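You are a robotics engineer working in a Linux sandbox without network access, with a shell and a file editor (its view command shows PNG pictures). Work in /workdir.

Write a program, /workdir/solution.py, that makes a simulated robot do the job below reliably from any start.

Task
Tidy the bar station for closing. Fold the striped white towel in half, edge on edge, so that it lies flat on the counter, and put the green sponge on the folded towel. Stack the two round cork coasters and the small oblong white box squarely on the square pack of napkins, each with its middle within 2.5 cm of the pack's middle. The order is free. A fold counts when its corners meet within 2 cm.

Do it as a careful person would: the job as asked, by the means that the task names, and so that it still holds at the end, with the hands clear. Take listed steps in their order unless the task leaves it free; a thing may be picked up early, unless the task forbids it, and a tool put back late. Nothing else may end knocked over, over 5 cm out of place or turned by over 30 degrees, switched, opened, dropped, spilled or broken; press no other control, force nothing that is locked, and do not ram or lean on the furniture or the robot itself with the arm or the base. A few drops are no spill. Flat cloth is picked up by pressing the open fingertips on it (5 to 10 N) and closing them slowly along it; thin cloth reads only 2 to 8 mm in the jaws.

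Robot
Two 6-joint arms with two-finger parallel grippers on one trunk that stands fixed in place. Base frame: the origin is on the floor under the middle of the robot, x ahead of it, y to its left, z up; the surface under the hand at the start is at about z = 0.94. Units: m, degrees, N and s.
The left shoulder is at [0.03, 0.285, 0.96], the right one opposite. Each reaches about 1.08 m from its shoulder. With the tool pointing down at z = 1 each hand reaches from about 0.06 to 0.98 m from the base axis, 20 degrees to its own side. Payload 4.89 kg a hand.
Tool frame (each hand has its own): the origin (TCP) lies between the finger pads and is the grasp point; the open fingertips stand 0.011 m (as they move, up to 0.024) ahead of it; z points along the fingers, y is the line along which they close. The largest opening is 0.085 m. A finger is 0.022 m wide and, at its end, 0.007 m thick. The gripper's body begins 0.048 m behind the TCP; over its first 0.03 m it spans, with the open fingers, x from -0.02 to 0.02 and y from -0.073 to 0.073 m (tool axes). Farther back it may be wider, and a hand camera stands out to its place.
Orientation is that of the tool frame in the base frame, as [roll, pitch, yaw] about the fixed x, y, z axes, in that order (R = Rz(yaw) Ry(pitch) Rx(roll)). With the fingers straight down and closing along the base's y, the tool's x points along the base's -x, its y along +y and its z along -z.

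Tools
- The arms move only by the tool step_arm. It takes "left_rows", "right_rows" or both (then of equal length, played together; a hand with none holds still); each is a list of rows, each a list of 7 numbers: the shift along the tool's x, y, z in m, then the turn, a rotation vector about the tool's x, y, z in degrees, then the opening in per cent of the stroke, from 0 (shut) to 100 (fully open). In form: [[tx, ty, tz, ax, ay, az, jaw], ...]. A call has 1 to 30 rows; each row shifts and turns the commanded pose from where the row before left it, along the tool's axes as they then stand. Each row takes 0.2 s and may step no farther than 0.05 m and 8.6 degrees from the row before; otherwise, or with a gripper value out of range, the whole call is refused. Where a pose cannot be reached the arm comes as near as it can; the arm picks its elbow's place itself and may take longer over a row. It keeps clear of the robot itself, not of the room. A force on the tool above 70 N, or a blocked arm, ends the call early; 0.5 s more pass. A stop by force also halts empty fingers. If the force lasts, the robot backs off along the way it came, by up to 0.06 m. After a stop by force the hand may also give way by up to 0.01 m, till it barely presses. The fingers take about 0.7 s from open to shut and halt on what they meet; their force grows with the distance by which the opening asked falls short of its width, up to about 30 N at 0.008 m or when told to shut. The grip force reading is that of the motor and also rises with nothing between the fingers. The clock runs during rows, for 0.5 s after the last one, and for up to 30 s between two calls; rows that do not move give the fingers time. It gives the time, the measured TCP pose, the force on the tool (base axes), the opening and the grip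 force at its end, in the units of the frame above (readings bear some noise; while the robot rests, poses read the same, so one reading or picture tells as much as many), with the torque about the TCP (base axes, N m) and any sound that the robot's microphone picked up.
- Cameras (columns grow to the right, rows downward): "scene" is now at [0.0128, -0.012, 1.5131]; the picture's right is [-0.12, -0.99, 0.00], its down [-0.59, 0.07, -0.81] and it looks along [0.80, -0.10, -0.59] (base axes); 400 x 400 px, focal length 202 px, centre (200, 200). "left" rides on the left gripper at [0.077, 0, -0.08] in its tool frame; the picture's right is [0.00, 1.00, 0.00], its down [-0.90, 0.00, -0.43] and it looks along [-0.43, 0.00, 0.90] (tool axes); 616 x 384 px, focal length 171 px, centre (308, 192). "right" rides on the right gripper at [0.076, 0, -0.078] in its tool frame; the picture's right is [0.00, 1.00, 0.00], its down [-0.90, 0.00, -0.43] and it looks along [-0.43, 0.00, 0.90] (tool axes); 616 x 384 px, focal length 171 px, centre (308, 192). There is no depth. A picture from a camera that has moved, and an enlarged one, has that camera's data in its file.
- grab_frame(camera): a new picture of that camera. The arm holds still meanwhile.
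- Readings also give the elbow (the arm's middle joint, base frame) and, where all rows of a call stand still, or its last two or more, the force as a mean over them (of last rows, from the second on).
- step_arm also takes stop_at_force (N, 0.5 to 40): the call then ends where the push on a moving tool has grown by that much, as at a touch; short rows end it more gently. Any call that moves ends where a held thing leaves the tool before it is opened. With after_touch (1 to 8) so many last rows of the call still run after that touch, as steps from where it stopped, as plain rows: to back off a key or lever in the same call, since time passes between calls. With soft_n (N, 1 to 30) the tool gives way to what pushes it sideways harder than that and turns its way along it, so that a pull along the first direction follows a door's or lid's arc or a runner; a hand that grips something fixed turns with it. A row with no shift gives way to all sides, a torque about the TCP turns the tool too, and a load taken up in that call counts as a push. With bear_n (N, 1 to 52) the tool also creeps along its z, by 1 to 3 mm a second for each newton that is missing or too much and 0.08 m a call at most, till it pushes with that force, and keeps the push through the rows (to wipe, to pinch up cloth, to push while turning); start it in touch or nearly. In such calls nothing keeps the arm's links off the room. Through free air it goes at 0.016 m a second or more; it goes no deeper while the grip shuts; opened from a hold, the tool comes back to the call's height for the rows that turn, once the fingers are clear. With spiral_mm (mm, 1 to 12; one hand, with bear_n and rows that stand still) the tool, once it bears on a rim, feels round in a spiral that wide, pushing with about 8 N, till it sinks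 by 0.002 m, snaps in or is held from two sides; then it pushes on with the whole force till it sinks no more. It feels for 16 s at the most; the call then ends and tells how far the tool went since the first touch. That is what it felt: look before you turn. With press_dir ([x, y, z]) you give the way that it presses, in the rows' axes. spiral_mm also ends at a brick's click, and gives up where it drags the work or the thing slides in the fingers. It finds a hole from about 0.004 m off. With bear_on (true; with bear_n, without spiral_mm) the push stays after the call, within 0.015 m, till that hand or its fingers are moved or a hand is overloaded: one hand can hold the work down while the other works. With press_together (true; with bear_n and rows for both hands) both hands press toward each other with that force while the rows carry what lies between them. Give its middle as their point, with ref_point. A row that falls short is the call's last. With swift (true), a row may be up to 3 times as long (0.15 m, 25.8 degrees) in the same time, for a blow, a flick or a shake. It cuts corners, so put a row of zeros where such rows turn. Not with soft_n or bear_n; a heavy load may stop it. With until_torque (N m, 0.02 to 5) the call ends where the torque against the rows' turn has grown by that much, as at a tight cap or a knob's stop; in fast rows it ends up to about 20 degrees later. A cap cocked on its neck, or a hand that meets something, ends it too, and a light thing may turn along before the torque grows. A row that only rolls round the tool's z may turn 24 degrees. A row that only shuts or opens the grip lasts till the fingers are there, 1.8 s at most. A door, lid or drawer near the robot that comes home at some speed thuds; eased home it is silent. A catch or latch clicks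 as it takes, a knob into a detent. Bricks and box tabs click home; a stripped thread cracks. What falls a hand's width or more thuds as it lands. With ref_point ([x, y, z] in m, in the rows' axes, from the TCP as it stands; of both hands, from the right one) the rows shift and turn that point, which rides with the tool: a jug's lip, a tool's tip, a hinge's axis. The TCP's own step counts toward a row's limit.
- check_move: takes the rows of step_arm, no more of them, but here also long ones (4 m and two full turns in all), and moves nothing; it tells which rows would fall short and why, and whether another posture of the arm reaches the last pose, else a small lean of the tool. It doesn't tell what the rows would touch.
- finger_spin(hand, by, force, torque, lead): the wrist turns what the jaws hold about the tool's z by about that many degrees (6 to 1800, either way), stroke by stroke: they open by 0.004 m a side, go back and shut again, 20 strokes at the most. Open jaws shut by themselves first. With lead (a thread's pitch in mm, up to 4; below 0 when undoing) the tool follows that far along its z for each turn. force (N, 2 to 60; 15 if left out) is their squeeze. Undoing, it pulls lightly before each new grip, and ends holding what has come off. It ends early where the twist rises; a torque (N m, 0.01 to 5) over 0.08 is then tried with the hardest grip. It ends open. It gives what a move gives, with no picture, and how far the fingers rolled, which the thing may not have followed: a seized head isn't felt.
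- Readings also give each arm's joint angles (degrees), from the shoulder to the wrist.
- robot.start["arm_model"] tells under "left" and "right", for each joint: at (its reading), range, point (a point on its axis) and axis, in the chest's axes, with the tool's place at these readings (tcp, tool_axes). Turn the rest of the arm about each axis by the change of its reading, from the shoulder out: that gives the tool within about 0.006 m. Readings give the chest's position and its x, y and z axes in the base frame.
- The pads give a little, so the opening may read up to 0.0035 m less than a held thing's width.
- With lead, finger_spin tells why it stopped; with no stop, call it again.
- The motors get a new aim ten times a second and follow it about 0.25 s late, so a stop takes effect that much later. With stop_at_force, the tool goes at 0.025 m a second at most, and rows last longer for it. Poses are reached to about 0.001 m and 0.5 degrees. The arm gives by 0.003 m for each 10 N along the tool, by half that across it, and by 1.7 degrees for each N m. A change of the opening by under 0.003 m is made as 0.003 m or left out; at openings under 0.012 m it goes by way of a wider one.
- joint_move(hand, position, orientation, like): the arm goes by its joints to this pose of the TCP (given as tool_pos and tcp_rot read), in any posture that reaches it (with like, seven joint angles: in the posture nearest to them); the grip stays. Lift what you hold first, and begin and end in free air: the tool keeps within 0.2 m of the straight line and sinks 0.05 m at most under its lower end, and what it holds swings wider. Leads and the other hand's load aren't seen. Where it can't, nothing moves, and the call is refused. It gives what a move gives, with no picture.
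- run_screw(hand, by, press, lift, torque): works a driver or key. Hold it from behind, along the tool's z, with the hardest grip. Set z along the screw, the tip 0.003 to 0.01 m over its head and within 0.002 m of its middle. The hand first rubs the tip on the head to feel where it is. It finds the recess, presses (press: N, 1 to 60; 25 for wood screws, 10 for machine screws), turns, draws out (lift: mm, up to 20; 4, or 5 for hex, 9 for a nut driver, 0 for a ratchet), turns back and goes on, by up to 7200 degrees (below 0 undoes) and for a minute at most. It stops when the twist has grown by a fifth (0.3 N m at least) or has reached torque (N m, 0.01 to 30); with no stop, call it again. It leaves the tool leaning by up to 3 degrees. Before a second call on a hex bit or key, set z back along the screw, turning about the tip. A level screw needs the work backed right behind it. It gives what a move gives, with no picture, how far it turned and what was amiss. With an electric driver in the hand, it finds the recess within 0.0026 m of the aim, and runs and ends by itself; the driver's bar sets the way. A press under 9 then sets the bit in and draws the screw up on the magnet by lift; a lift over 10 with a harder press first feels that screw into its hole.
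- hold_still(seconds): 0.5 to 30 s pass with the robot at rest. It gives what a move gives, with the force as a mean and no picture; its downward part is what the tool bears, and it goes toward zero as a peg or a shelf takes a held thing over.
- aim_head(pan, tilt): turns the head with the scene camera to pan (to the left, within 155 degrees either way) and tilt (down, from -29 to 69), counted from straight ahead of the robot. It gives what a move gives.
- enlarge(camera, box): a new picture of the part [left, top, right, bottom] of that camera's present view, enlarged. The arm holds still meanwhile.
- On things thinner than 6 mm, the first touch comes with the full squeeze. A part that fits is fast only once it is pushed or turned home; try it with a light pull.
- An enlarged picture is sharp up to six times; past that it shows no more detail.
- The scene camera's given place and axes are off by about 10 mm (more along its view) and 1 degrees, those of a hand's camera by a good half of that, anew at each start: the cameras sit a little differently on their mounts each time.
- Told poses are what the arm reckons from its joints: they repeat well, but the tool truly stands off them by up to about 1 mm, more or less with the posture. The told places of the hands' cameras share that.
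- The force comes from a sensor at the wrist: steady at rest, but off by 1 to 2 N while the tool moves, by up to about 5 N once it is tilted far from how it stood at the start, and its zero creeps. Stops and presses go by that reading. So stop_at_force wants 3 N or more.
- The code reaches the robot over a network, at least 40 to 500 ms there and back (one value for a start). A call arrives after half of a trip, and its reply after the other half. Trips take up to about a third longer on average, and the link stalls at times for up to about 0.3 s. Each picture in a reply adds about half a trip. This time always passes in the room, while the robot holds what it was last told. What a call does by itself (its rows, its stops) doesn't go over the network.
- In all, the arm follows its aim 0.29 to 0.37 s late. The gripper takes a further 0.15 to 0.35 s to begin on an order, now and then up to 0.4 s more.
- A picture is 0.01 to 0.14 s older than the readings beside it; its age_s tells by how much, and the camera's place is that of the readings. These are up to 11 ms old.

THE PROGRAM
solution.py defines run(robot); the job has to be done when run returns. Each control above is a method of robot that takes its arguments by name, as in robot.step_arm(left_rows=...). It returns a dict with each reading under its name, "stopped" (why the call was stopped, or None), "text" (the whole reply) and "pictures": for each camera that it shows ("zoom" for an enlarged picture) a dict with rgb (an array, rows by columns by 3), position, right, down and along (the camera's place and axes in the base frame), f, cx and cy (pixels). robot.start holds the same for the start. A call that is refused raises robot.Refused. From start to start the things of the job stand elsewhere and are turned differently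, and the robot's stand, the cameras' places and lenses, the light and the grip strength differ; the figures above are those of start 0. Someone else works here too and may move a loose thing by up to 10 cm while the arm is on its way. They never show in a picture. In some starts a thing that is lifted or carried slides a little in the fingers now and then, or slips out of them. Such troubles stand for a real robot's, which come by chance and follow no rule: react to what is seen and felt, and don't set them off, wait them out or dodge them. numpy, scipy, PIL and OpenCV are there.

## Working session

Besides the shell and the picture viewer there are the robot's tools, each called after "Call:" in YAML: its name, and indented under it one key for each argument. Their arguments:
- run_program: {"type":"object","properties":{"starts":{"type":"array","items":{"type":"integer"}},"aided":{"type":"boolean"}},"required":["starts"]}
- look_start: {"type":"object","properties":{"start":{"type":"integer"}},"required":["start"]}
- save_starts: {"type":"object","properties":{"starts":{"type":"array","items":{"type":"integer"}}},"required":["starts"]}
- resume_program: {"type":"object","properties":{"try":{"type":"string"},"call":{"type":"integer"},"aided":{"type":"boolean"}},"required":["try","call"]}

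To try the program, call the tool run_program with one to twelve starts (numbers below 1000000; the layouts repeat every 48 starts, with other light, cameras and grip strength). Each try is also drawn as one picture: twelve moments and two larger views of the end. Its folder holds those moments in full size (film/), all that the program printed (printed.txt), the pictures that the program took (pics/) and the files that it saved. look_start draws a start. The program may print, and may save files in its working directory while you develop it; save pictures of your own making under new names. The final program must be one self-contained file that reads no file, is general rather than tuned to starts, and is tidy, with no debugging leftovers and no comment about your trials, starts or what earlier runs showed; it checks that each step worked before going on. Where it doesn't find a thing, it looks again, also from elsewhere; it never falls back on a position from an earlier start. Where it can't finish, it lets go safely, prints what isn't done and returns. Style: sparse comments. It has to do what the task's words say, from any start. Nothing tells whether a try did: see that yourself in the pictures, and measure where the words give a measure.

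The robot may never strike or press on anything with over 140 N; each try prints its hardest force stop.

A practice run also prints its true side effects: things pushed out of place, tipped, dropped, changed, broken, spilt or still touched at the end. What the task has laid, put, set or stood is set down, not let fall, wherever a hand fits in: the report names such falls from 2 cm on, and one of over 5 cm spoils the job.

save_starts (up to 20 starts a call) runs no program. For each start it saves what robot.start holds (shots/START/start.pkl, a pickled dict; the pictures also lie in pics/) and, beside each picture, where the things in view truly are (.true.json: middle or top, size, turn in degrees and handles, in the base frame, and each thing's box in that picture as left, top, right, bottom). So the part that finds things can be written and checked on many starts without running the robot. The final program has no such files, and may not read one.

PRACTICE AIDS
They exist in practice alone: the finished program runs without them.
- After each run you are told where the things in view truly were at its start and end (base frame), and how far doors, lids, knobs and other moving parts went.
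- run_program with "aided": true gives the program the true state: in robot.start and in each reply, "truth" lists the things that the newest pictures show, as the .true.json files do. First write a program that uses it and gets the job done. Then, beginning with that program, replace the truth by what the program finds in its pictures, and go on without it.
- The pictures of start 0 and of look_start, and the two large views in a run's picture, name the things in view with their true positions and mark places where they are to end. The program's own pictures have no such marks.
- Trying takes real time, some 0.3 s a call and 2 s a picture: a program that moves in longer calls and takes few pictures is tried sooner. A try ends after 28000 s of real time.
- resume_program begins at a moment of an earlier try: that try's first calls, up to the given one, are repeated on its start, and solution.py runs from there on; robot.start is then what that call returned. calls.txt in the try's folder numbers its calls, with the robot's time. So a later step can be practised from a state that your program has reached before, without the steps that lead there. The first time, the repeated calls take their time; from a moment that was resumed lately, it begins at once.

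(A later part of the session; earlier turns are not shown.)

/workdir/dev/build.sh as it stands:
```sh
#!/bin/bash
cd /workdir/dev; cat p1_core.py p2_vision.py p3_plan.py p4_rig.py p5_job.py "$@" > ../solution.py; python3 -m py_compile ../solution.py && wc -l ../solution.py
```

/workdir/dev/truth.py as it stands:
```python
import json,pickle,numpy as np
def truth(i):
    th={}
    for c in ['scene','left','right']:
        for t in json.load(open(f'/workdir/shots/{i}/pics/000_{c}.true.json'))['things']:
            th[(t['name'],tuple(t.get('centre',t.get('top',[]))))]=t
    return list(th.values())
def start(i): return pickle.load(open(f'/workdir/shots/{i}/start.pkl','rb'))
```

```bash
cd /workdir/dev; cat p5_job.py
```

```text
# ---------------------------------------------------------------- the job

NAMES = {"first coaster": "coaster", "second coaster": "coaster", "pack": "pack", "box": "box", "sponge": "sponge"}
# Stations of the left hand as (place, yaw, forward lean); the right hand mirrors them.
SWEEPS = ((((0.5, 0.22, 1.22), 0, 0), ((0.62, 0.24, 1.2), -90, 0), ((0.81, 0.2, 1.14), -60, 22), ((0.75, 0.24, 1.18), 0, 12),
           ((0.62, 0.17, 1.18), 75, 0)),
          (((0.48, 0.32, 1.2), -45, 0), ((0.7, 0.14, 1.14), -20, 5), ((0.9, 0.26, 1.12), -90, 30), ((0.86, 0.14, 1.12), -80, 28)))
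SEEN, SURE = 0.46, 0.6
CLAMP = 10
CLOTH = 0.0008


@dataclass
class Load:
    """A thing in the hands, as it and they stood when it was taken, and the clamp force read before that."""
    name: str
    thing: Thing
    hold: dict
    rest: float


class Job:
    def __init__(self, robot):
        self.rig = Rig(robot)
        self.scene, self.things = None, {}
        self.corners, self.whole_towel = None, None
        self.stack, self.load = ["pack"], None
        self.false_alarm = False

    # ------------------------------------------------------------ looking

    def sweep(self, stations):
        views = []
        for (x, y, z), yaw, lean in stations:
            self.rig.travel({hand: Pose(np.array([x, SIDE[hand] * y, z]), attitude(SIDE[hand] * yaw, (lean, 0))) for hand in HANDS})
            views += self.rig.look()
        return views

    def overlook(self, xy):
        """Views of a place from both hands, well above it."""
        hold = {}
        for hand in HANDS:
            place = np.clip(xy, (0.42, -0.3), (1.05, 0.3)) + (0, SIDE[hand] * 0.13)
            lean = np.interp(norm(place - self.rig.arms[hand].base[:2]), (0.72, 1.02), (0, 33))
            hold[hand] = Pose(at(place - (0.23 * np.tan(np.radians(lean)), 0), COUNTER + 0.23), attitude(-90 * SIDE[hand], (lean, 0)))
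        self.rig.travel(self.rig.within(hold))
        return self.rig.look()

    def see_towel(self, views, expected=None):
        others = [thing for thing in self.things.values() if thing.kind not in ("towel", "sponge")]
        outline = cloth_outline(views, others, expected)
        if outline is None:
            return False
        centre, size, yaw = cv2.minAreaRect(outline.astype(np.float32))
        self.things["towel"] = Thing("towel", np.array(centre), yaw, size=(*size, 0.006))
        self.corners = quadrangle(outline)
        return True

    def identify(self, views, reach, least):
        """Name the best supported finds that do not overlap; gives them with their single fits."""
        self.things.clear()
        allowed = self.things["towel"].outside(AREA.xy) > 0.015 if self.see_towel(views) else np.ones(AREA.xy.shape[:2], bool)
        finds = [refine(views, guess, reach) for kind in SIZE for guess in candidates(views, kind, COUNTER, allowed)]
        marks = []
        for thing, support, fits in sorted(finds, key=lambda find: -find[1]):
            names = [name for name, kind in NAMES.items() if kind == thing.kind and name not in self.things]
            if names and support > least and all(other.outside(thing.xy) > 0.02 for other, _ in marks):
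                self.things[names[0]] = thing
                marks.append((thing, fits))
        return marks

    def survey(self):
        cameras, views = list(self.rig.cameras.values()), []
        for stations in SWEEPS:
            views += self.sweep(stations)
            for camera in cameras:
                camera.balance([view for view in views if view.camera is camera])
            marks = self.identify(views, 0.018, 0.42)
            calibrate(marks, cameras)
            calibrate([(thing, refine(views, thing, 0.014)[2]) for thing, _ in marks], cameras)
            if len(self.identify(views, 0.009, SEEN)) == len(NAMES) and self.see_towel(views):
                self.whole_towel = np.prod(self.things["towel"].size[:2])
                self.scene = Scene(self.rig.arms, self.things, clutter_map(views, self.things.values()))
                return
        raise Trouble("not found: " + ", ".join(name for name in ("towel", *NAMES) if name not in self.things))

    def guesses(self, name, views, radius, any_level):
        """Places where the views may show the thing, on its own level or on any that it can lie on."""
        thing = self.things[name]
        distance = np.linalg.norm(AREA.xy - thing.xy, axis=-1)
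        levels = [(thing.foot, distance < (0.04 if thing.kind == "box" and self.aloft(name) else radius))]
        if any_level and name != "pack":
            bases = [self.things[base] for base in ("towel", self.stack[-1]) if base != name]
            levels += [(base.top, (distance < radius) & (base.outside(AREA.xy) < 0)) for base in bases]
            levels += [(COUNTER, distance < radius)] * (thing.foot > COUNTER + 0.002)
        for foot, allowed in levels:
            for other in self.scene.others(name):
                if other.top > foot + 0.002:
                    allowed &= other.outside(AREA.xy) > 0.015 * (other.kind != "towel")
            if allowed.any():
                yield from candidates(views, thing.kind, foot, allowed)[:3]

    def aloft(self, name):
        return self.things[name].foot > COUNTER + 0.03

    def spot(self, name, views, radius=0.13, any_level=False):
        """Update the thing's place from these views; tells whether they show it."""
        thing = self.things[name]
        found, support, _ = refine(views, thing, 0.012)
        if support < SURE or norm(found.xy - thing.xy) > 0.007:
            finds = [(found, support)] + [refine(views, guess, 0.008)[:2] for guess in self.guesses(name, views, radius, any_level)]
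            found, support = max(finds, key=lambda find: find[1] - 0.5 * min(norm(find[0].xy - thing.xy), 0.1))
        if support < SEEN:
            return False
        found = refine(views, found, 0.004)[0]
        self.things[name] = replace(found, yaw=thing.yaw + wrap(found.yaw - thing.yaw, 90 if thing.kind == "pack" else 180))
        if name in self.stack[1:]:
            shift = found.xy - thing.xy
            if self.aloft(name) and norm(shift) > 0.03:
                self.things.update({below: replace(self.things[below], xy=self.things[below].xy + shift) for below in self.stack[:-1]})
            elif not self.stacked(name, 0.021):
                self.stack.remove(name)
        return True

    def stacked(self, name, tolerance):
        return self.aloft(name) and norm(self.things[name].xy - self.things["pack"].xy) < tolerance

    def find(self, name, hands=()):
        """Look for the thing from where the hands are, then from above, then all over the counter."""
        if hands and self.spot(name, self.rig.look(hands)):
            return
        views = self.overlook(self.things[name].xy)
        if self.spot(name, views, 0.2, True):
            return
        for stations in SWEEPS:
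            views += self.sweep(stations)
            if self.spot(name, views, 2, True):
                return
        raise Trouble(f"the {name} is not to be found")

    # ------------------------------------------------------------ the towel

    def find_towel(self):
        for _ in range(3):
            before = self.things["towel"].xy
            if not self.see_towel(self.overlook(before)) and not self.see_towel(self.sweep(SWEEPS[0])):
                raise Trouble("the towel is not to be found")
            if norm(self.things["towel"].xy - before) < 0.03:
                return

    def towel_share(self):
        """How much of its first area the towel covers."""
        return np.prod(self.things["towel"].size[:2]) / self.whole_towel

    def hover_over_towel(self, hold):
        """Go above the hold; tells whether the towel still lies as it was seen."""
        before = self.corners
        self.rig.travel(above(hold))
        if self.see_towel(self.rig.look(), self.things["towel"]):
            if np.linalg.norm(before[:, None] - self.corners, axis=-1).min(axis=1).max() < 0.012:
                return True
        self.find_towel()
        return False

    def fold(self):
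        for _ in range(8):
            if self.towel_share() < 0.75:
                return
            if hindrance := self.scene.hindrance(self.corners):
                self.bring(*hindrance, ())
            pull = self.scene.pull_plan(self.corners)
            if not self.hover_over_towel(pull[0] if pull else self.scene.pinch_plan(self.corners)):
                continue
            if pull:
                self.drag(*pull)
            else:
                way = self.scene.lay_plan(self.corners)
                self.pinch(self.scene.pinch_plan(self.corners))
                self.lay(way)
            self.find_towel()
        raise Trouble("the towel would not fold")

    def press_on_cloth(self, hold):
        self.rig.move(backed(hold, 0.05), shifted(hold, 0.02 * UP), step=0.02)
        if self.rig.touch_down(hold, 0.004) > 0.012:
            raise Trouble("something lies on the towel")
        self.rig.play([self.rig.now(hold)] * 3, bear_n=7)

    def drag(self, hold, shift):
        rig = self.rig
        self.press_on_cloth(hold)
        rig.play(rig.path(shifted(rig.now(hold), at(shift)), step=0.012), bear_n=6)
        self.things["towel"] = replace(self.things["towel"], xy=self.things["towel"].xy + shift)
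        rig.move(backed(rig.now(hold), 0.06), step=0.02)

    def pinch(self, hold):
        rig = self.rig
        self.press_on_cloth(hold)
        rig.play(rig.path(with_jaw(rig.now(), 0), least=7) + [with_jaw(rig.now(), 0)], bear_n=7)
        rig.move(backed(rig.now(), 0.025), step=0.008)
        if min(map(rig.width, HANDS)) < CLOTH:
            raise Trouble("the towel is not in the fingers")

    def lay(self, way):
        rig = self.rig
        rig.move(way[0], step=0.015)
        rig.move(*way[1:], step=0.015)
        rig.grip(HANDS, 30)
        self.things["towel"] = replace(self.things["towel"], xy=np.mean([way[k][hand].p[:2] for k in (0, -1) for hand in HANDS], axis=0))
        rig.move(backed(rig.now(), 0.06), step=0.015)

    # ------------------------------------------------------------ carrying and pushing

    def bring(self, name, goals, base):
        """Take the thing to one of the goals, by pushes or by a halt on the way where the reach demands it."""
        just_found = False
        for _ in range(14):
            thing = self.things[name]
            plan = self.scene.carrier(name, goals, base)
            direct = plan(thing.xy, FAIR)
            carry = direct or self.scene.relay(name, goals, base)
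            push = None if carry else self.scene.push_plan(name, plan)
            if not carry and not push and not (carry := (direct := plan(thing.xy))):
                raise Trouble(f"there is no way to take the {name}")
            hold = shifted(push[0], -PUSH_GAP * at(push[1])) if push else carry[1]
            try:
                self.rig.travel(above(hold if push else loosened(hold)))
                if not self.spot(name, self.rig.look(hold)) and not just_found:
                    self.find(name)
                    just_found = True
                    continue
                just_found, seen = False, self.things[name]
                hold, moved = carried(hold, thing, seen), norm(seen.xy - thing.xy)
                if moved > 0.015 or abs(seen.yaw - thing.yaw) > 10:
                    continue
                if moved > 0.003 and not np.isfinite(self.scene.cost(hold if push else loosened(hold), ())):
                    continue
                if push:
                    self.push(name, hold, *push[1:])
                else:
                    self.carry(name, hold, carry[2], bool(direct) and base == self.stack)
                    if direct:
                        return
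            except Trouble:
                self.scene.barred.append(hold)
                raise
        raise Trouble(f"the {name} would not come to its place")

    def descend(self, hold, clear=0.0):
        self.rig.move(backed(hold, 0.05), least=4)
        if self.rig.feel(shifted(hold, clear * UP)) > 0.003:
            raise Trouble("the fingers met something on their way down")

    def withdraw(self, hands):
        now = self.rig.now(hands)
        self.rig.move(backed(now, 0.025), backed(now, 0.05), above(now), step=0.018)

    def push(self, name, hold, way, length):
        self.descend(hold)
        end = shifted(hold, at((length + PUSH_GAP) * way))
        self.rig.play(self.rig.path(end, step=0.005), stop_at_force=12)
        self.things[name] = replace(self.things[name], xy=self.things[name].xy + (length - self.rig.miss(end)) * way)
        self.rig.move(shifted(self.rig.now(hold), at(-0.003 * way)), least=2)
        self.withdraw(hold)
        self.find(name, hold)

    def take(self, name, hold):
        rig, thing = self.rig, self.things[name]
        if thing.kind == "coaster":
            self.descend(loosened(hold), 0.003)
            rest = rig.clamp_force()
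            if rig.touch_down(loosened(hold), 0.002) > 0.003:
                raise Trouble("the fingers met something on their way down")
            rig.move(loosened(rig.now(), -0.008), least=3)
            self.clamp()
        else:
            self.descend(loosened(hold))
            hand, = hold
            rig.grip(hold, hold[hand].jaw - 10, 6)
            thing, rest = aligned(thing, hold), 0
        self.load = Load(name, thing, rig.now(hold), rest)
        self.check_hold()

    def clamp(self):
        self.rig.play([self.rig.now()] * 5, bear_n=CLAMP, press_together=True)

    def held(self):
        """The load where it is now."""
        return borne(self.load.hold, self.load.thing, self.rig.now(self.load.hold))

    def holding(self):
        rig, load = self.rig, self.load
        if len(load.hold) == 2:
            return rig.clamp_force() - load.rest > 0.25 * CLAMP
        hand, = load.hold
        return rig.state[hand + "_grasp_force"] > 2.5

    def check_hold(self):
        if not self.holding():
            raise Trouble(f"the {self.load.name} is not in the fingers")
        if len(self.load.hold) == 2 and self.rig.clamp_force() - self.load.rest < 0.7 * CLAMP:
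            self.clamp()

    def ferry(self, goal):
        """Move the load, low over what stands between, to above the goal."""
        rig, thing, hold = self.rig, self.held(), self.rig.now(self.load.hold)
        shift, turn = goal.xy - thing.xy, self.scene.turn(hold, thing, goal)
        count = int(max(norm(shift) / 0.018, abs(turn) / (2 if len(hold) == 2 else 7))) + 1
        stages = [replace(thing, xy=thing.xy + t * shift, yaw=thing.yaw + t * turn) for t in np.linspace(0, 1, count + 1)]
        others = self.scene.others(self.load.name)
        holds = [self.scene.raised(carried(hold, thing, stage), stage, others) for stage in stages]
        rig.follow(rig.path(shifted(hold, 0.004 * UP), *holds, step=0.02))
        self.check_hold()

    def set_down(self, goal):
        rig, hands = self.rig, self.load.hold
        for _ in range(3):
            rig.feel(shifted(rig.now(hands), UP * (goal.foot - 0.011 - self.held().foot)), 3 + len(hands) / 2)
            if self.held().foot < goal.foot + 0.008:
                break
        if not rig.state["stopped"] and goal.foot > COUNTER + 0.02:
            raise Trouble(f"nothing bears the {self.load.name}")
        self.release(goal.foot)

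    def release(self, foot):
        rig, hands, thing = self.rig, self.load.hold, self.held()
        self.things[self.load.name], self.load = replace(thing, foot=foot, yaw=thing.yaw * (len(hands) == 1)), None
        if len(hands) == 2:
            rig.move(shifted(loosened(rig.now(), 0.003), 0.002 * UP), shifted(loosened(rig.now(), 0.011), 0.004 * UP), least=2)
        else:
            rig.grip(hands, 100)
        self.withdraw(hands)

    def put_back(self):
        self.ferry(self.load.thing)
        self.set_down(self.load.thing)

    def stack_has_moved(self):
        self.rig.look(HANDS, self.held())
        return False

    def carry(self, name, hold, goal, onto_stack):
        self.take(name, hold)
        self.ferry(goal)
        if onto_stack and self.stack_has_moved():
            top, before = self.stack[-1], self.things[self.stack[-1]].xy
            self.put_back()
            self.find(top)
            self.false_alarm = norm(self.things[top].xy - before) < 0.008
        else:
            self.set_down(goal)
            self.false_alarm = False
        self.find(name, hold)

    # ------------------------------------------------------------ the sponge and the stack

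    def sponge_on_towel(self):
        return self.towel_share() < 0.75 and self.things["towel"].outside(self.things["sponge"].xy) < -0.045

    def lay_sponge(self):
        for _ in range(3):
            if self.towel_share() >= 0.75 or self.sponge_on_towel():
                return
            towel = self.things["towel"]
            yaw = towel.yaw + 90 * (towel.size[1] > towel.size[0])
            goals = [(abs(wrap(turn, 180)) / 100, Thing("sponge", towel.xy, yaw + turn, towel.top)) for turn in range(-180, 180, 15)]
            self.bring("sponge", goals, ["towel"])
        raise Trouble("the sponge would not stay on the towel")

    def unstacked(self):
        return [name for name in NAMES if name != "sponge" and name not in self.stack]

    def stack_goals(self, name):
        pack, foot = self.things["pack"], self.things[self.stack[-1]].top
        if name == "box":
            return [((skew / 12) ** 2, Thing("box", pack.xy, pack.yaw + side + skew, foot))
                    for skew in (0, 8, -8, 16, -16) for side in (0, 90, 180, 270)]
        return [(0, Thing("coaster", pack.xy, turn, foot)) for turn in sorted(range(-50, 51, 10), key=abs)]

    def pile(self):
        for _ in range(9):
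            if not self.unstacked():
                return
            if not any(map(self.aloft, self.unstacked())):
                self.find(self.stack[-1])
            name = min(self.unstacked(), key=lambda n: (not self.aloft(n), n == "box", norm(self.things[n].xy - self.things["pack"].xy)))
            self.bring(name, self.stack_goals(name), self.stack)
            if self.stacked(name, 0.015):
                self.stack.append(name)
        raise Trouble("the stack would not come together")

    # ------------------------------------------------------------ checks and recovery

    def review(self):
        """Look the whole counter over, so that what has left its place is known to be undone."""
        views = self.sweep(SWEEPS[0])
        self.see_towel(views, self.things["towel"])
        for name in ("sponge", self.stack[-1]):
            if not self.spot(name, views, 2, True):
                self.find(name)
        free = np.min([thing.outside(AREA.xy) for thing in self.things.values()], axis=0) > 0.035
        for guess in candidates(views, "coaster", COUNTER, free):
            stray, support, _ = refine(views, guess, 0.008)
            if support > SURE and (coasters := [name for name in self.stack if NAMES[name] == "coaster"]):
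                self.things[coasters[-1]] = stray
                self.stack.remove(coasters[-1])

    def undone(self):
        if not self.scene:
            return ["the things were not all found, so nothing was tidied"]
        return (["the towel is not folded edge on edge"] * int(not 0.44 < self.towel_share() < 0.61)
                + ["the sponge is not on the folded towel"] * int(not self.sponge_on_towel())
                + [f"the {name} is not on the pack of napkins" for name in self.unstacked()])

    def let_go(self):
        """Put down what is held, where it was taken, and bring the hands up."""
        rig = self.rig
        if self.load and self.holding():
            with suppress(Trouble):
                self.put_back()
        if self.load:
            with suppress(Trouble):
                self.release(COUNTER)
        for hand in HANDS:
            if rig.jaw[hand] == 0 and rig.width(hand) > CLOTH:
                with suppress(Trouble):
                    rig.feel({hand: rig.pose(hand).shifted(UP * (COUNTER + 0.015 - rig.pose(hand).lowest))})
                    rig.grip([hand], 30)
        if low := [hand for hand in HANDS if rig.pose(hand).lowest < COUNTER + 0.09]:
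            with suppress(Trouble):
                self.withdraw(low)

    def persist(self, step, tries):
        for _ in range(tries):
            try:
                return step()
            except Trouble as trouble:
                print("Trouble:", trouble)
                self.let_go()


def run(robot):
    job = Job(robot)
    job.persist(job.survey, 3)
    for _ in range(2):
        if job.scene and job.undone():
            for step in (job.fold, job.lay_sponge, job.pile, job.review):
                job.persist(step, 4)
    job.persist(lambda: job.rig.travel({}), 2)
    for words in job.undone():
        print("Not done:", words)
```

```bash
cd /workdir/dev; ./build.sh dbg.py; cat rep.py; cat lib.py
```

```text
1483 ../solution.py
"""summary of a batch from its logs"""
import sys,glob,re,ast,numpy as np
for d in sorted(glob.glob(f'/workdir/runs/{sys.argv[1]}_start*'),key=lambda d:int(d.split('start')[-1])):
    try: log=open(d+'/log.txt').read().split('\n')
    except OSError: log=[]
    T=[l.strip() for l in log if 'TROUBLE' in l]; T=[t for k,t in enumerate(T) if k==0 or t.split(' ',3)[3]!=T[k-1].split(' ',3)[3]]
    print(d.split('/')[-1],{k:sum(l.startswith(k) for l in log) for k in ('drag','pinch','push','take','find ','review')},T, 'maxerr',max([float(m) for l in log for m in re.findall(r'-> True .* err ([\d.]+)',l)]+[0]))
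import pickle,glob,json,warnings,time
for f in ('p1_core','p2_vision','p3_plan','p4_rig','p5_job'): exec(compile(open(f'/workdir/dev/{f}.py').read(),f'/workdir/dev/{f}.py','exec'))
from truth import truth,start
np.set_printoptions(precision=4,suppress=True,linewidth=170)
NAMES={'coaster':'coaster','napkin pack':'pack','cocktail pick box':'box','sponge':'sponge'}
def pose_of(st,h): return Pose(np.array(st[h+'_tool_pos']),Rotation.from_euler('xyz',st[h+'_tcp_rot'],degrees=True).as_matrix())
def mkviews(s,L):
    S=start(s); arms={h:Arm(S,h) for h in HANDS}; errors={h:Camera() for h in HANDS}; V=[]
    for l in L:
        h=l['hand']; v=View(l['pic'],errors[h]); P=pose_of(l['state'],h)
        for part in gripper_parts(min(100,l['state'][h+'_grip_width']/STROKE*100)): v.hide_hull(P.place(part))
        v.hide_balls(*arms[OTHER[h]].spheres(pose_of(l['state'],OTHER[h])))
        V.append(v)
    for c in errors.values(): c.balance([v for v in V if v.camera is c])
    return V,errors
def true_things(T):
    out=[]
    for t in T:
        if t['name'] in NAMES:
            k=NAMES[t['name']]
            if k=='sponge':
                c=np.array(t['corners'])[:,:2]; e=max(c[1]-c[0],c[2]-c[1],key=norm); yaw=bearing(e)
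            else: yaw=t['yaw']+(90 if k=='box' else 0)
            out.append(Thing(k,np.array(t['centre'][:2]),yaw))
    return out
def true_towel(T): return np.array([t for t in T if t['name']=='bar towel'][0]['corners'])[:,:2]
SURV=(0,10,25,23,3,8,16,30,33,36,46,5)
def survey(s): return mkviews(s,pickle.load(open(f'/workdir/runs/010_start{s}/survey.pkl','rb')))
def calsurvey(s):
    V,cams=survey(s); T=true_things(truth(s))
    if s==23: T.append(Thing('sponge',np.array([1.03,0.385]),0))
    for c,e in zip(cams.values(),pickle.load(open(f'/workdir/dev/cal{s}.pkl','rb'))): c.error=e
    return V,T
class FakeRobot:
    def __init__(s,st): s.start=st
def runviews(run,ns=None):
    """views of a run, by call number"""
    d=glob.glob(f'/workdir/runs/{run}*')[0]; P=pickle.load(open(d+'/pics.pkl','rb')); rig=Rig(FakeRobot(start(0))); out={}
    F=sorted((f for f in glob.glob(d+'/pics/*.png') if '/000_' not in f),key=lambda f:int(f.split('/')[-1].split('_')[0]))
    for l,f in zip(P,F):
        if ns and l['n'] not in ns: continue
        f=[f]
        rig.state=l['state']; out[l['n']]=rig.view(l['hand'],dict(l['pic'],rgb=cv2.imread(f[0])[...,::-1]),None)
    return out
def showviews(V,cols=2,out='/workdir/m1.png',mask=True):
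    ims=[]
    for v in V:
        im=v.rgb.copy()
        if mask: im[cv2.morphologyEx(v.clear,cv2.MORPH_GRADIENT,np.ones((2,2)))>0]=[255,0,0]
        ims.append(im)
    while len(ims)%cols: ims.append(ims[0]*0)
    cv2.imwrite(out,np.vstack([np.hstack(ims[k:k+cols]) for k in range(0,len(ims),cols)])[...,::-1].clip(0,255).astype('u1'))
def replay(run):
    """job after the recorded survey, and all views by call number"""
    d=glob.glob(f'/workdir/runs/{run}*')[0]; P=pickle.load(open(d+'/pics.pkl','rb')); job=Job(FakeRobot(start(0))); rig=job.rig
    F=sorted((f for f in glob.glob(d+'/pics/*.png') if '/000_' not in f),key=lambda f:int(f.split('/')[-1].split('_')[0]))
    def mk(k):
        l=P[k]; rig.state=l['state']; return rig.view(l['hand'],dict(l['pic'],rgb=cv2.imread(F[k])[...,::-1]),None)
    pos=[0]
    def sweep(st):
        a=pos[0]; pos[0]+=2*len(st); return [mk(k) for k in range(a,pos[0])]
    job.sweep=sweep; job.survey()
    return job,{l['n']:mk(k) for k,l in enumerate(P)}
def flats(views,g,z,feature):
    ims=[]
    for v in views:
        rgb,ok=v.flat(g,z); ims.append(np.vstack([(rgb*ok[...,None])[::-1,::-1],np.dstack([feature(rgb)*200*ok]*3)[::-1,::-1]]))
    cv2.imwrite('/workdir/m1.png',np.hstack(ims)[...,::-1].clip(0,255).astype('u1'))
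```

Call:
run_program:
  starts: [1,24]
  aided: true

```text
start 1: the program ran to its end; ended at 215 s after 112 calls; force stops 0; side effects: none; picture: runs/027_start1/film.png
truly, at the start (base frame, m): bar towel middle [0.594, 0.232, 0.941], its own corners [[0.739, 0.074, 0.941], [0.742, 0.375, 0.941], [0.458, 0.383, 0.941], [0.456, 0.082, 0.943]], 100% lying open; mixing counter top [0.81, -0.6, 0.94], turned 90.0 degrees; coaster middle [0.489, -0.07, 0.943], turned 16.0 degrees; napkin pack middle [0.867, -0.147, 0.96], turned 131.0 degrees; coaster middle [0.568, -0.216, 0.943], turned -56.0 degrees; cocktail pick box middle [0.833, 0.128, 0.955], turned 90.0 degrees; sponge middle [0.952, 0.298, 0.956]; rinser plate middle [0.745, -0.288, 0.963], slid to -0.0 (shut 0.0, open 0.006)
truly, at the end (base frame, m): bar towel middle [0.551, 0.234, 0.943], its own corners [[0.624, 0.078, 0.942], [0.622, 0.379, 0.943], [0.61, 0.388, 0.941], [0.619, 0.086, 0.941]], 50% lying open; mixing counter top [0.81, -0.6, 0.94], turned 90.0 degrees; coaster middle [0.866, -0.15, 0.989], turned 5.0 degrees; napkin pack middle [0.867, -0.147, 0.96], turned 131.0 degrees; coaster middle [0.867, -0.149, 0.983], turned -46.0 degrees; cocktail pick box middle [0.867, -0.15, 1.007], turned 41.0 degrees; sponge middle [0.552, 0.237, 0.958]; ice block middle [0.69, -0.508, 1.01], turned 85.0 degrees; cutting board middle [0.629, -0.584, 0.96], turned 92.0 degrees
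truly, parts that move: rinser plate slides from 0 (shut) to 6 (open) mm: -0 at the start, -0 to -0 on the way, -0 at the end

start 24: the program ran to its end; ended at 324 s after 159 calls; force stops 0; side effects: none; picture: runs/027_start24/film.png
truly, at the start (base frame, m): bar towel middle [0.956, -0.131, 0.941], its own corners [[0.81, 0.027, 0.941], [0.808, -0.275, 0.941], [1.092, -0.283, 0.941], [1.094, 0.018, 0.943]], 100% lying open; mixing counter top [0.74, 0.7, 0.94], turned -90.0 degrees; coaster middle [1.018, 0.148, 0.943], turned -144.0 degrees; napkin pack middle [0.73, 0.235, 0.96], turned -23.0 degrees; coaster middle [1.014, 0.371, 0.943], turned 100.0 degrees; cocktail pick box middle [0.435, 0.051, 0.955], turned -90.0 degrees; sponge middle [0.689, -0.13, 0.956]; rinser plate middle [0.805, 0.388, 0.963], slid to -0.0 (shut 0.0, open 0.006); small shaker tin middle [0.725, 0.625, 1.183], turned -90.0 degrees; shaker tin middle [0.725, 0.625, 1.05], turned -90.0 degrees
truly, at the end (base frame, m): bar towel middle [0.797, -0.067, 0.942], its own corners [[0.871, 0.087, 0.941], [0.862, -0.215, 0.941], [0.863, -0.218, 0.943], [0.867, 0.083, 0.945]], 53% lying open; mixing counter top [0.74, 0.7, 0.94], turned -90.0 degrees; coaster middle [0.73, 0.235, 0.983], turned -108.0 degrees; napkin pack middle [0.73, 0.235, 0.96], turned -23.0 degrees; coaster middle [0.729, 0.234, 0.989], turned 139.0 degrees; cocktail pick box middle [0.729, 0.236, 1.007], turned -113.0 degrees; sponge middle [0.802, -0.071, 0.958]; small shaker tin middle [0.725, 0.625, 1.183], turned -90.0 degrees
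truly, parts that move: rinser plate slides from 0 (shut) to 6 (open) mm: -0 at the start, -0 to -0 on the way, -0 at the end
```

View /workdir/runs/027_start1/film.png

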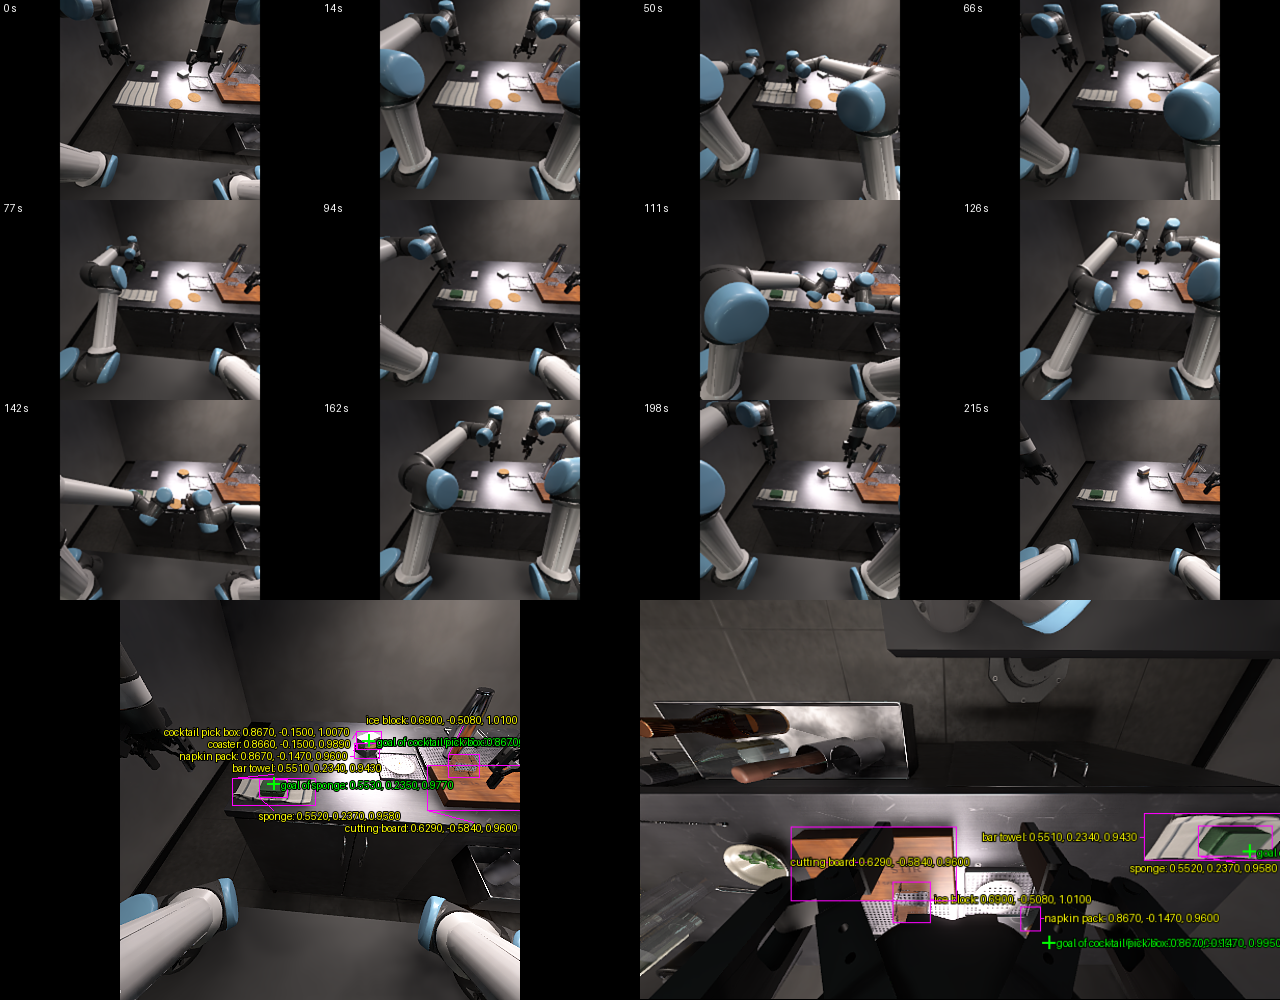

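```bash
cd /workdir/dev; python3 rep.py 027; cat ../runs/027_start1/printed.txt; cut -c1-220 ../runs/027_start1/log.txt | tail -150
```

```text
027_start1 {'drag': 0, 'pinch': 1, 'push': 0, 'take': 4, 'find ': 7, 'review': 1} [] maxerr 2.1
027_start24 {'drag': 1, 'pinch': 1, 'push': 3, 'take': 5, 'find ': 11, 'review': 1} [] maxerr 2.8
  #39 t=91 14s n=4 l[0.552,0.239,0.976] F[-0.1,-0.2,0.2] w85.2 g0 
  #40 t=94 6s n=10 l[0.552,0.25,1.099] F[0.1,0.3,-0.3] w85.2 g0 
find sponge
  ** #41 sponge now at [0.552, 0.237, 0.958] tilt None
spot sponge
     refine sponge [0.552,0.238] r0.012 0.82 n1
     refine sponge [0.552,0.238] r0.004 0.82 n1
  -> True [0.552,0.238] yaw 90 foot 0.946 true [0.552, 0.237, 0.958] tilt None err 1.3
pile
find pack
  #42 t=98 3s n=17 l[0.775,-0.018,1.168] F[-1.4,0.7,0.4] w85.2 g0 r[0.822,-0.278,1.17] F[0.7,0.5,-0.8] w84.8 g0 
spot pack
     refine pack [0.867,-0.148] r0.012 0.68 n2
     refine pack [0.867,-0.149] r0.004 0.68 n2
  -> True [0.867,-0.149] yaw 41 foot 0.940 true [0.867, -0.147, 0.96] tilt 0 err 2.1
bring second coaster
  #45 t=102 3s n=12 l[0.551,-0.143,1.085] F[-1.3,0.4,0.1] w85.2 g0 r[0.527,-0.282,1.084] F[1.3,0.8,-0.7] w84.8 g0 
spot second coaster
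     refine coaster [0.568,-0.216] r0.012 0.81 n2
     refine coaster [0.568,-0.216] r0.004 0.81 n2
  -> True [0.568,-0.216] yaw 0 foot 0.940 true [0.568, -0.216, 0.943] tilt 0 err 0.4
carry second coaster
take second coaster
  #48 t=105 2s n=5 l[0.553,-0.141,1.01] F[-1.3,0.6,0.4] w0.0 g20 r[0.527,-0.282,1.01] F[1.9,0.6,-0.7] w0.0 g20 
  #49 t=108 4s n=12 stop_at_force=4 l[0.573,-0.144,0.967] F[-1.3,0.1,0.4] w0.0 g21 r[0.549,-0.284,0.967] F[1.6,0.9,-0.4] w0.0 g20 
  #50 t=109 1s n=2 stop_at_force=4 l[0.573,-0.144,0.963] F[-0.9,0.1,2.7] w0.0 g20 
  #51 t=111 1s n=2 stop_at_force=4 r[0.548,-0.284,0.964] F[-0.5,0.9,2.5] w0.0 g20 
  #52 t=112 2s n=4 l[0.571,-0.153,0.963] F[-1.4,2.8,3.3] w0.0 g20 r[0.549,-0.277,0.964] F[2.2,0.2,1.3] w0.0 g20 
  #53 t=114 3s n=5 bear_n=10 press_together=True l[0.571,-0.154,0.964] F[-0.2,10.,4.8] w0.0 g15 r[0.55,-0.274,0.964] F[-0.9,-9.3,2.8] w0.0 g15 
holding
  -> True 10.1 [-100.   25.   -6.]
ferry
  #54 t=119 11s n=22 l[0.86,-0.088,1.013] F[-1.9,7.9,-0.1] w0.0 g15 r[0.86,-0.209,1.015] F[0.9,-7.2,-1.8] w0.0 g16 
holding
  -> True 8.2 [-100.   25.   -6.]
stack_has_moved
  ** #55 coaster now at [0.868, -0.149, 0.994] tilt 1
  -> False
set_down
  #57 t=122 4s n=6 stop_at_force=4.0 l[0.859,-0.088,1.003] F[-1.3,1.2,0.7] w0.0 g20 r[0.859,-0.21,1.004] F[1.1,-0.1,-0.8] w0.0 g20 STOP stopped in row 5 (left hand): the force on the tool changed by as much as was asked;
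release
  #58 t=124 3s n=5 l[0.86,-0.077,1.008] F[-1.5,0.,-0.1] w0.0 g20 r[0.859,-0.221,1.009] F[1.2,0.8,-2.] w0.0 g20 
  #59 t=126 3s n=10 l[0.838,-0.077,1.127] F[-1.6,0.2,-0.2] w85.2 g0 r[0.836,-0.221,1.129] F[1.2,1.2,-1.2] w85.2 g0 
find second coaster
  ** #60 coaster now at [0.867, -0.149, 0.983] tilt 0
spot second coaster
     refine coaster [0.867,-0.149] r0.012 0.80 n2
     refine coaster [0.867,-0.149] r0.004 0.80 n2
  -> True [0.867,-0.149] yaw 0 foot 0.980 true [0.867, -0.149, 0.983] tilt 0 err 0.5
find second coaster
  #62 t=129 2s n=6 l[0.775,-0.019,1.171] F[-1.4,0.5,-0.2] w85.2 g0 r[0.823,-0.28,1.17] F[1.1,0.4,-0.5] w85.2 g0 
spot second coaster
     refine coaster [0.867,-0.149] r0.012 0.77 n2
     refine coaster [0.867,-0.15] r0.004 0.77 n2
  -> True [0.867,-0.15] yaw 0 foot 0.980 true [0.867, -0.149, 0.983] tilt 0 err 0.8
bring first coaster
  #65 t=134 3s n=15 l[0.45,-0.001,1.078] F[-1.9,0.6,0.6] w85.2 g0 r[0.45,-0.141,1.079] F[1.2,0.2,-1.2] w85.2 g0 
spot first coaster
     refine coaster [0.49,-0.07] r0.012 0.81 n2
     refine coaster [0.49,-0.07] r0.004 0.81 n2
  -> True [0.49,-0.07] yaw 0 foot 0.940 true [0.489, -0.07, 0.943] tilt 0 err 1.0
carry first coaster
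take first coaster
  #68 t=136 2s n=5 l[0.45,0.001,1.003] F[-2.1,0.3,0.8] w0.0 g14 r[0.451,-0.141,1.003] F[1.,0.4,-1.3] w0.0 g19 
  #69 t=140 4s n=12 stop_at_force=4 l[0.48,0.001,0.967] F[-2.1,0.9,0.3] w0.0 g15 r[0.479,-0.142,0.966] F[1.2,1.4,-1.3] w0.0 g19 
  #70 t=141 1s n=2 stop_at_force=4 l[0.48,0.001,0.962] F[-1.7,0.3,4.] w0.0 g15 
  #71 t=142 2s n=2 stop_at_force=4 r[0.48,-0.14,0.962] F[1.3,0.9,-1.1] w0.0 g20 STOP stopped in row 2 (right hand): the force on the tool changed by as much as was asked; the 
  #72 t=144 2s n=4 l[0.48,-0.007,0.962] F[-1.5,1.2,0.6] w0.0 g15 r[0.479,-0.133,0.962] F[1.2,0.2,-1.5] w0.0 g19 
  #73 t=146 3s n=5 bear_n=10 press_together=True l[0.481,-0.009,0.962] F[-1.6,11.5,1.2] w0.0 g15 r[0.48,-0.131,0.962] F[0.7,-9.6,-1.9] w0.0 g20 
holding
  -> True 10.8 [-91.  36.  -2.]
ferry
  #74 t=152 12s n=26 l[0.868,-0.088,1.024] F[-0.1,9.8,0.3] w0.0 g15 r[0.846,-0.208,1.022] F[-0.8,-9.3,-1.3] w0.0 g20 
holding
  -> True 9.7 [-91.  36.  -2.]
stack_has_moved
  ** #75 coaster now at [0.866, -0.149, 1.004] tilt 1
  -> False
set_down
  #77 t=154 4s n=7 stop_at_force=4.0 l[0.869,-0.088,1.007] F[-1.2,2.,0.3] w0.0 g15 r[0.846,-0.208,1.007] F[1.5,-0.2,-1.8] w0.0 g19 STOP stopped in row 7 (right hand): the force on the tool changed by as much as was asked
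release
  #78 t=156 3s n=5 l[0.871,-0.077,1.012] F[-1.8,0.2,0.2] w0.0 g15 r[0.844,-0.219,1.012] F[1.7,1.,-1.4] w0.0 g20 
  #79 t=159 3s n=10 l[0.842,-0.072,1.127] F[-2.1,0.6,-0.2] w85.2 g0 r[0.815,-0.214,1.127] F[1.5,0.2,-1.3] w84.8 g0 
find first coaster
spot first coaster
     refine coaster [0.867,-0.15] r0.012 0.79 n2
     refine coaster [0.867,-0.15] r0.004 0.79 n2
  -> True [0.867,-0.15] yaw 0 foot 0.986 true [0.867, -0.149, 0.983] tilt 0 err 1.0
find first coaster
  #82 t=162 2s n=8 l[0.775,-0.02,1.17] F[-1.3,0.6,0.1] w85.2 g0 r[0.823,-0.28,1.169] F[0.4,0.1,-0.9] w84.8 g0 
spot first coaster
     refine coaster [0.866,-0.15] r0.012 0.75 n2
     refine coaster [0.866,-0.15] r0.004 0.75 n2
  -> True [0.866,-0.15] yaw 0 foot 0.986 true [0.866, -0.149, 0.989] tilt 0 err 0.6
bring box
  #85 t=168 4s n=20 l[0.36,0.4,1.199] F[0.,0.1,0.4] w85.2 g0 r[0.807,0.126,1.089] F[1.1,0.6,-1.] w84.8 g0 
spot box
     refine box [0.833,0.128] r0.012 0.59 n1
     refine box [0.833,0.128] r0.008 0.59 n1
     refine box [0.735,0.084] r0.008 0.00 n0
     refine box [0.945,0.066] r0.008 0.00 n0
     refine box [0.833,0.128] r0.004 0.58 n1
  -> True [0.833,0.128] yaw 0 foot 0.940 true [0.833, 0.128, 0.955] tilt 0 err 0.6
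carry box
take box
  #87 t=171 2s n=5 r[0.81,0.128,1.013] F[1.5,-0.3,-1.3] w84.8 g0 
  #88 t=174 2s n=13 stop_at_force=4 r[0.829,0.127,0.967] F[1.,0.4,-0.8] w84.8 g0 
  #89 t=177 3s n=6 r[0.829,0.127,0.968] F[1.5,1.1,1.7] w59.2 g19 
holding
  -> True -1.2 [ 0. 22.  0.]
ferry
  #90 t=182 6s n=20 r[0.865,-0.146,1.032] F[2.4,0.1,-0.4] w59.2 g20 
holding
  -> True -0.4 [ 0. 22.  0.]
stack_has_moved
  ** #91 cocktail pick box now at [0.867, -0.15, 1.02] tilt 1
  -> False
set_down
  #93 t=184 3s n=6 stop_at_force=3.5 r[0.865,-0.146,1.02] F[1.8,-0.2,1.7] w59.2 g19 STOP stopped in row 5 (right hand): the force on the tool changed by as much as was asked; the 
release
  #94 t=186 2s n=4 r[0.865,-0.146,1.02] F[1.8,-0.3,0.1] w85.2 g0 
  #95 t=189 2s n=10 r[0.853,-0.132,1.141] F[2.,0.1,0.2] w85.2 g0 
find box
  ** #96 cocktail pick box now at [0.867, -0.15, 1.007] tilt 0
spot box
     refine box [0.867,-0.15] r0.012 0.63 n1
     refine box [0.867,-0.15] r0.004 0.63 n1
  -> True [0.867,-0.15] yaw -49 foot 0.992 true [0.867, -0.15, 1.007] tilt 0 err 0.4
review
  #97 t=193 3s n=14 l[0.5,0.22,1.22] F[-0.1,-0.1,0.] w85.2 g0 r[0.499,-0.22,1.221] F[0.7,-0.7,-0.5] w85.2 g0 
  #100 t=198 3s n=15 l[0.619,0.24,1.199] F[-0.9,-0.2,-0.1] w85.2 g0 r[0.621,-0.24,1.2] F[0.4,0.1,-0.1] w85.2 g0 
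  #103 t=201 2s n=10 l[0.81,0.2,1.141] F[-1.6,0.4,-0.2] w85.2 g0 r[0.81,-0.199,1.14] F[0.8,0.6,-1.2] w85.2 g0 
  #106 t=205 3s n=12 l[0.75,0.239,1.18] F[-1.,0.1,-0.4] w85.2 g0 r[0.75,-0.241,1.18] F[1.,-0.1,-0.5] w85.2 g0 
  #109 t=209 3s n=14 l[0.619,0.17,1.18] F[0.,-0.2,0.1] w85.2 g0 r[0.62,-0.17,1.18] F[0.3,-0.3,-0.5] w85.2 g0 
see_towel
  -> corners [[0.502,0.388],[0.49,0.084],[0.622,0.078],[0.622,0.386]] [0.312,0.14] [[0.624, 0.078, 0.942], [0.622, 0.379, 0.943], [0.61, 0.388, 0.941], [0.619, 0.086, 0.941]] 0.965
spot sponge
     refine sponge [0.552,0.236] r0.012 0.80 n4
     refine sponge [0.552,0.237] r0.004 0.80 n4
  -> True [0.552,0.237] yaw 90 foot 0.946 true [0.552, 0.237, 0.958] tilt None err 0.4
spot box
     refine box [0.867,-0.151] r0.012 0.74 n5
     refine box [0.867,-0.151] r0.004 0.74 n5
  -> True [0.867,-0.151] yaw -49 foot 0.992 true [0.867, -0.15, 1.007] tilt 0 err 0.7
     refine coaster [0.703,-0.568] r0.008 0.27 n2
     refine coaster [0.572,-0.618] r0.008 0.24 n1
     refine coaster [0.703,-0.521] r0.008 0.25 n2
     refine coaster [0.698,-0.452] r0.008 0.20 n3
     refine coaster [0.683,-0.484] r0.008 0.28 n3
  #112 t=215 4s n=13 l[0.36,0.4,1.201] F[0.,-0.2,-0.2] w85.2 g0 r[0.36,-0.399,1.199] F[0.6,-0.6,0.] w85.2 g0 
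```

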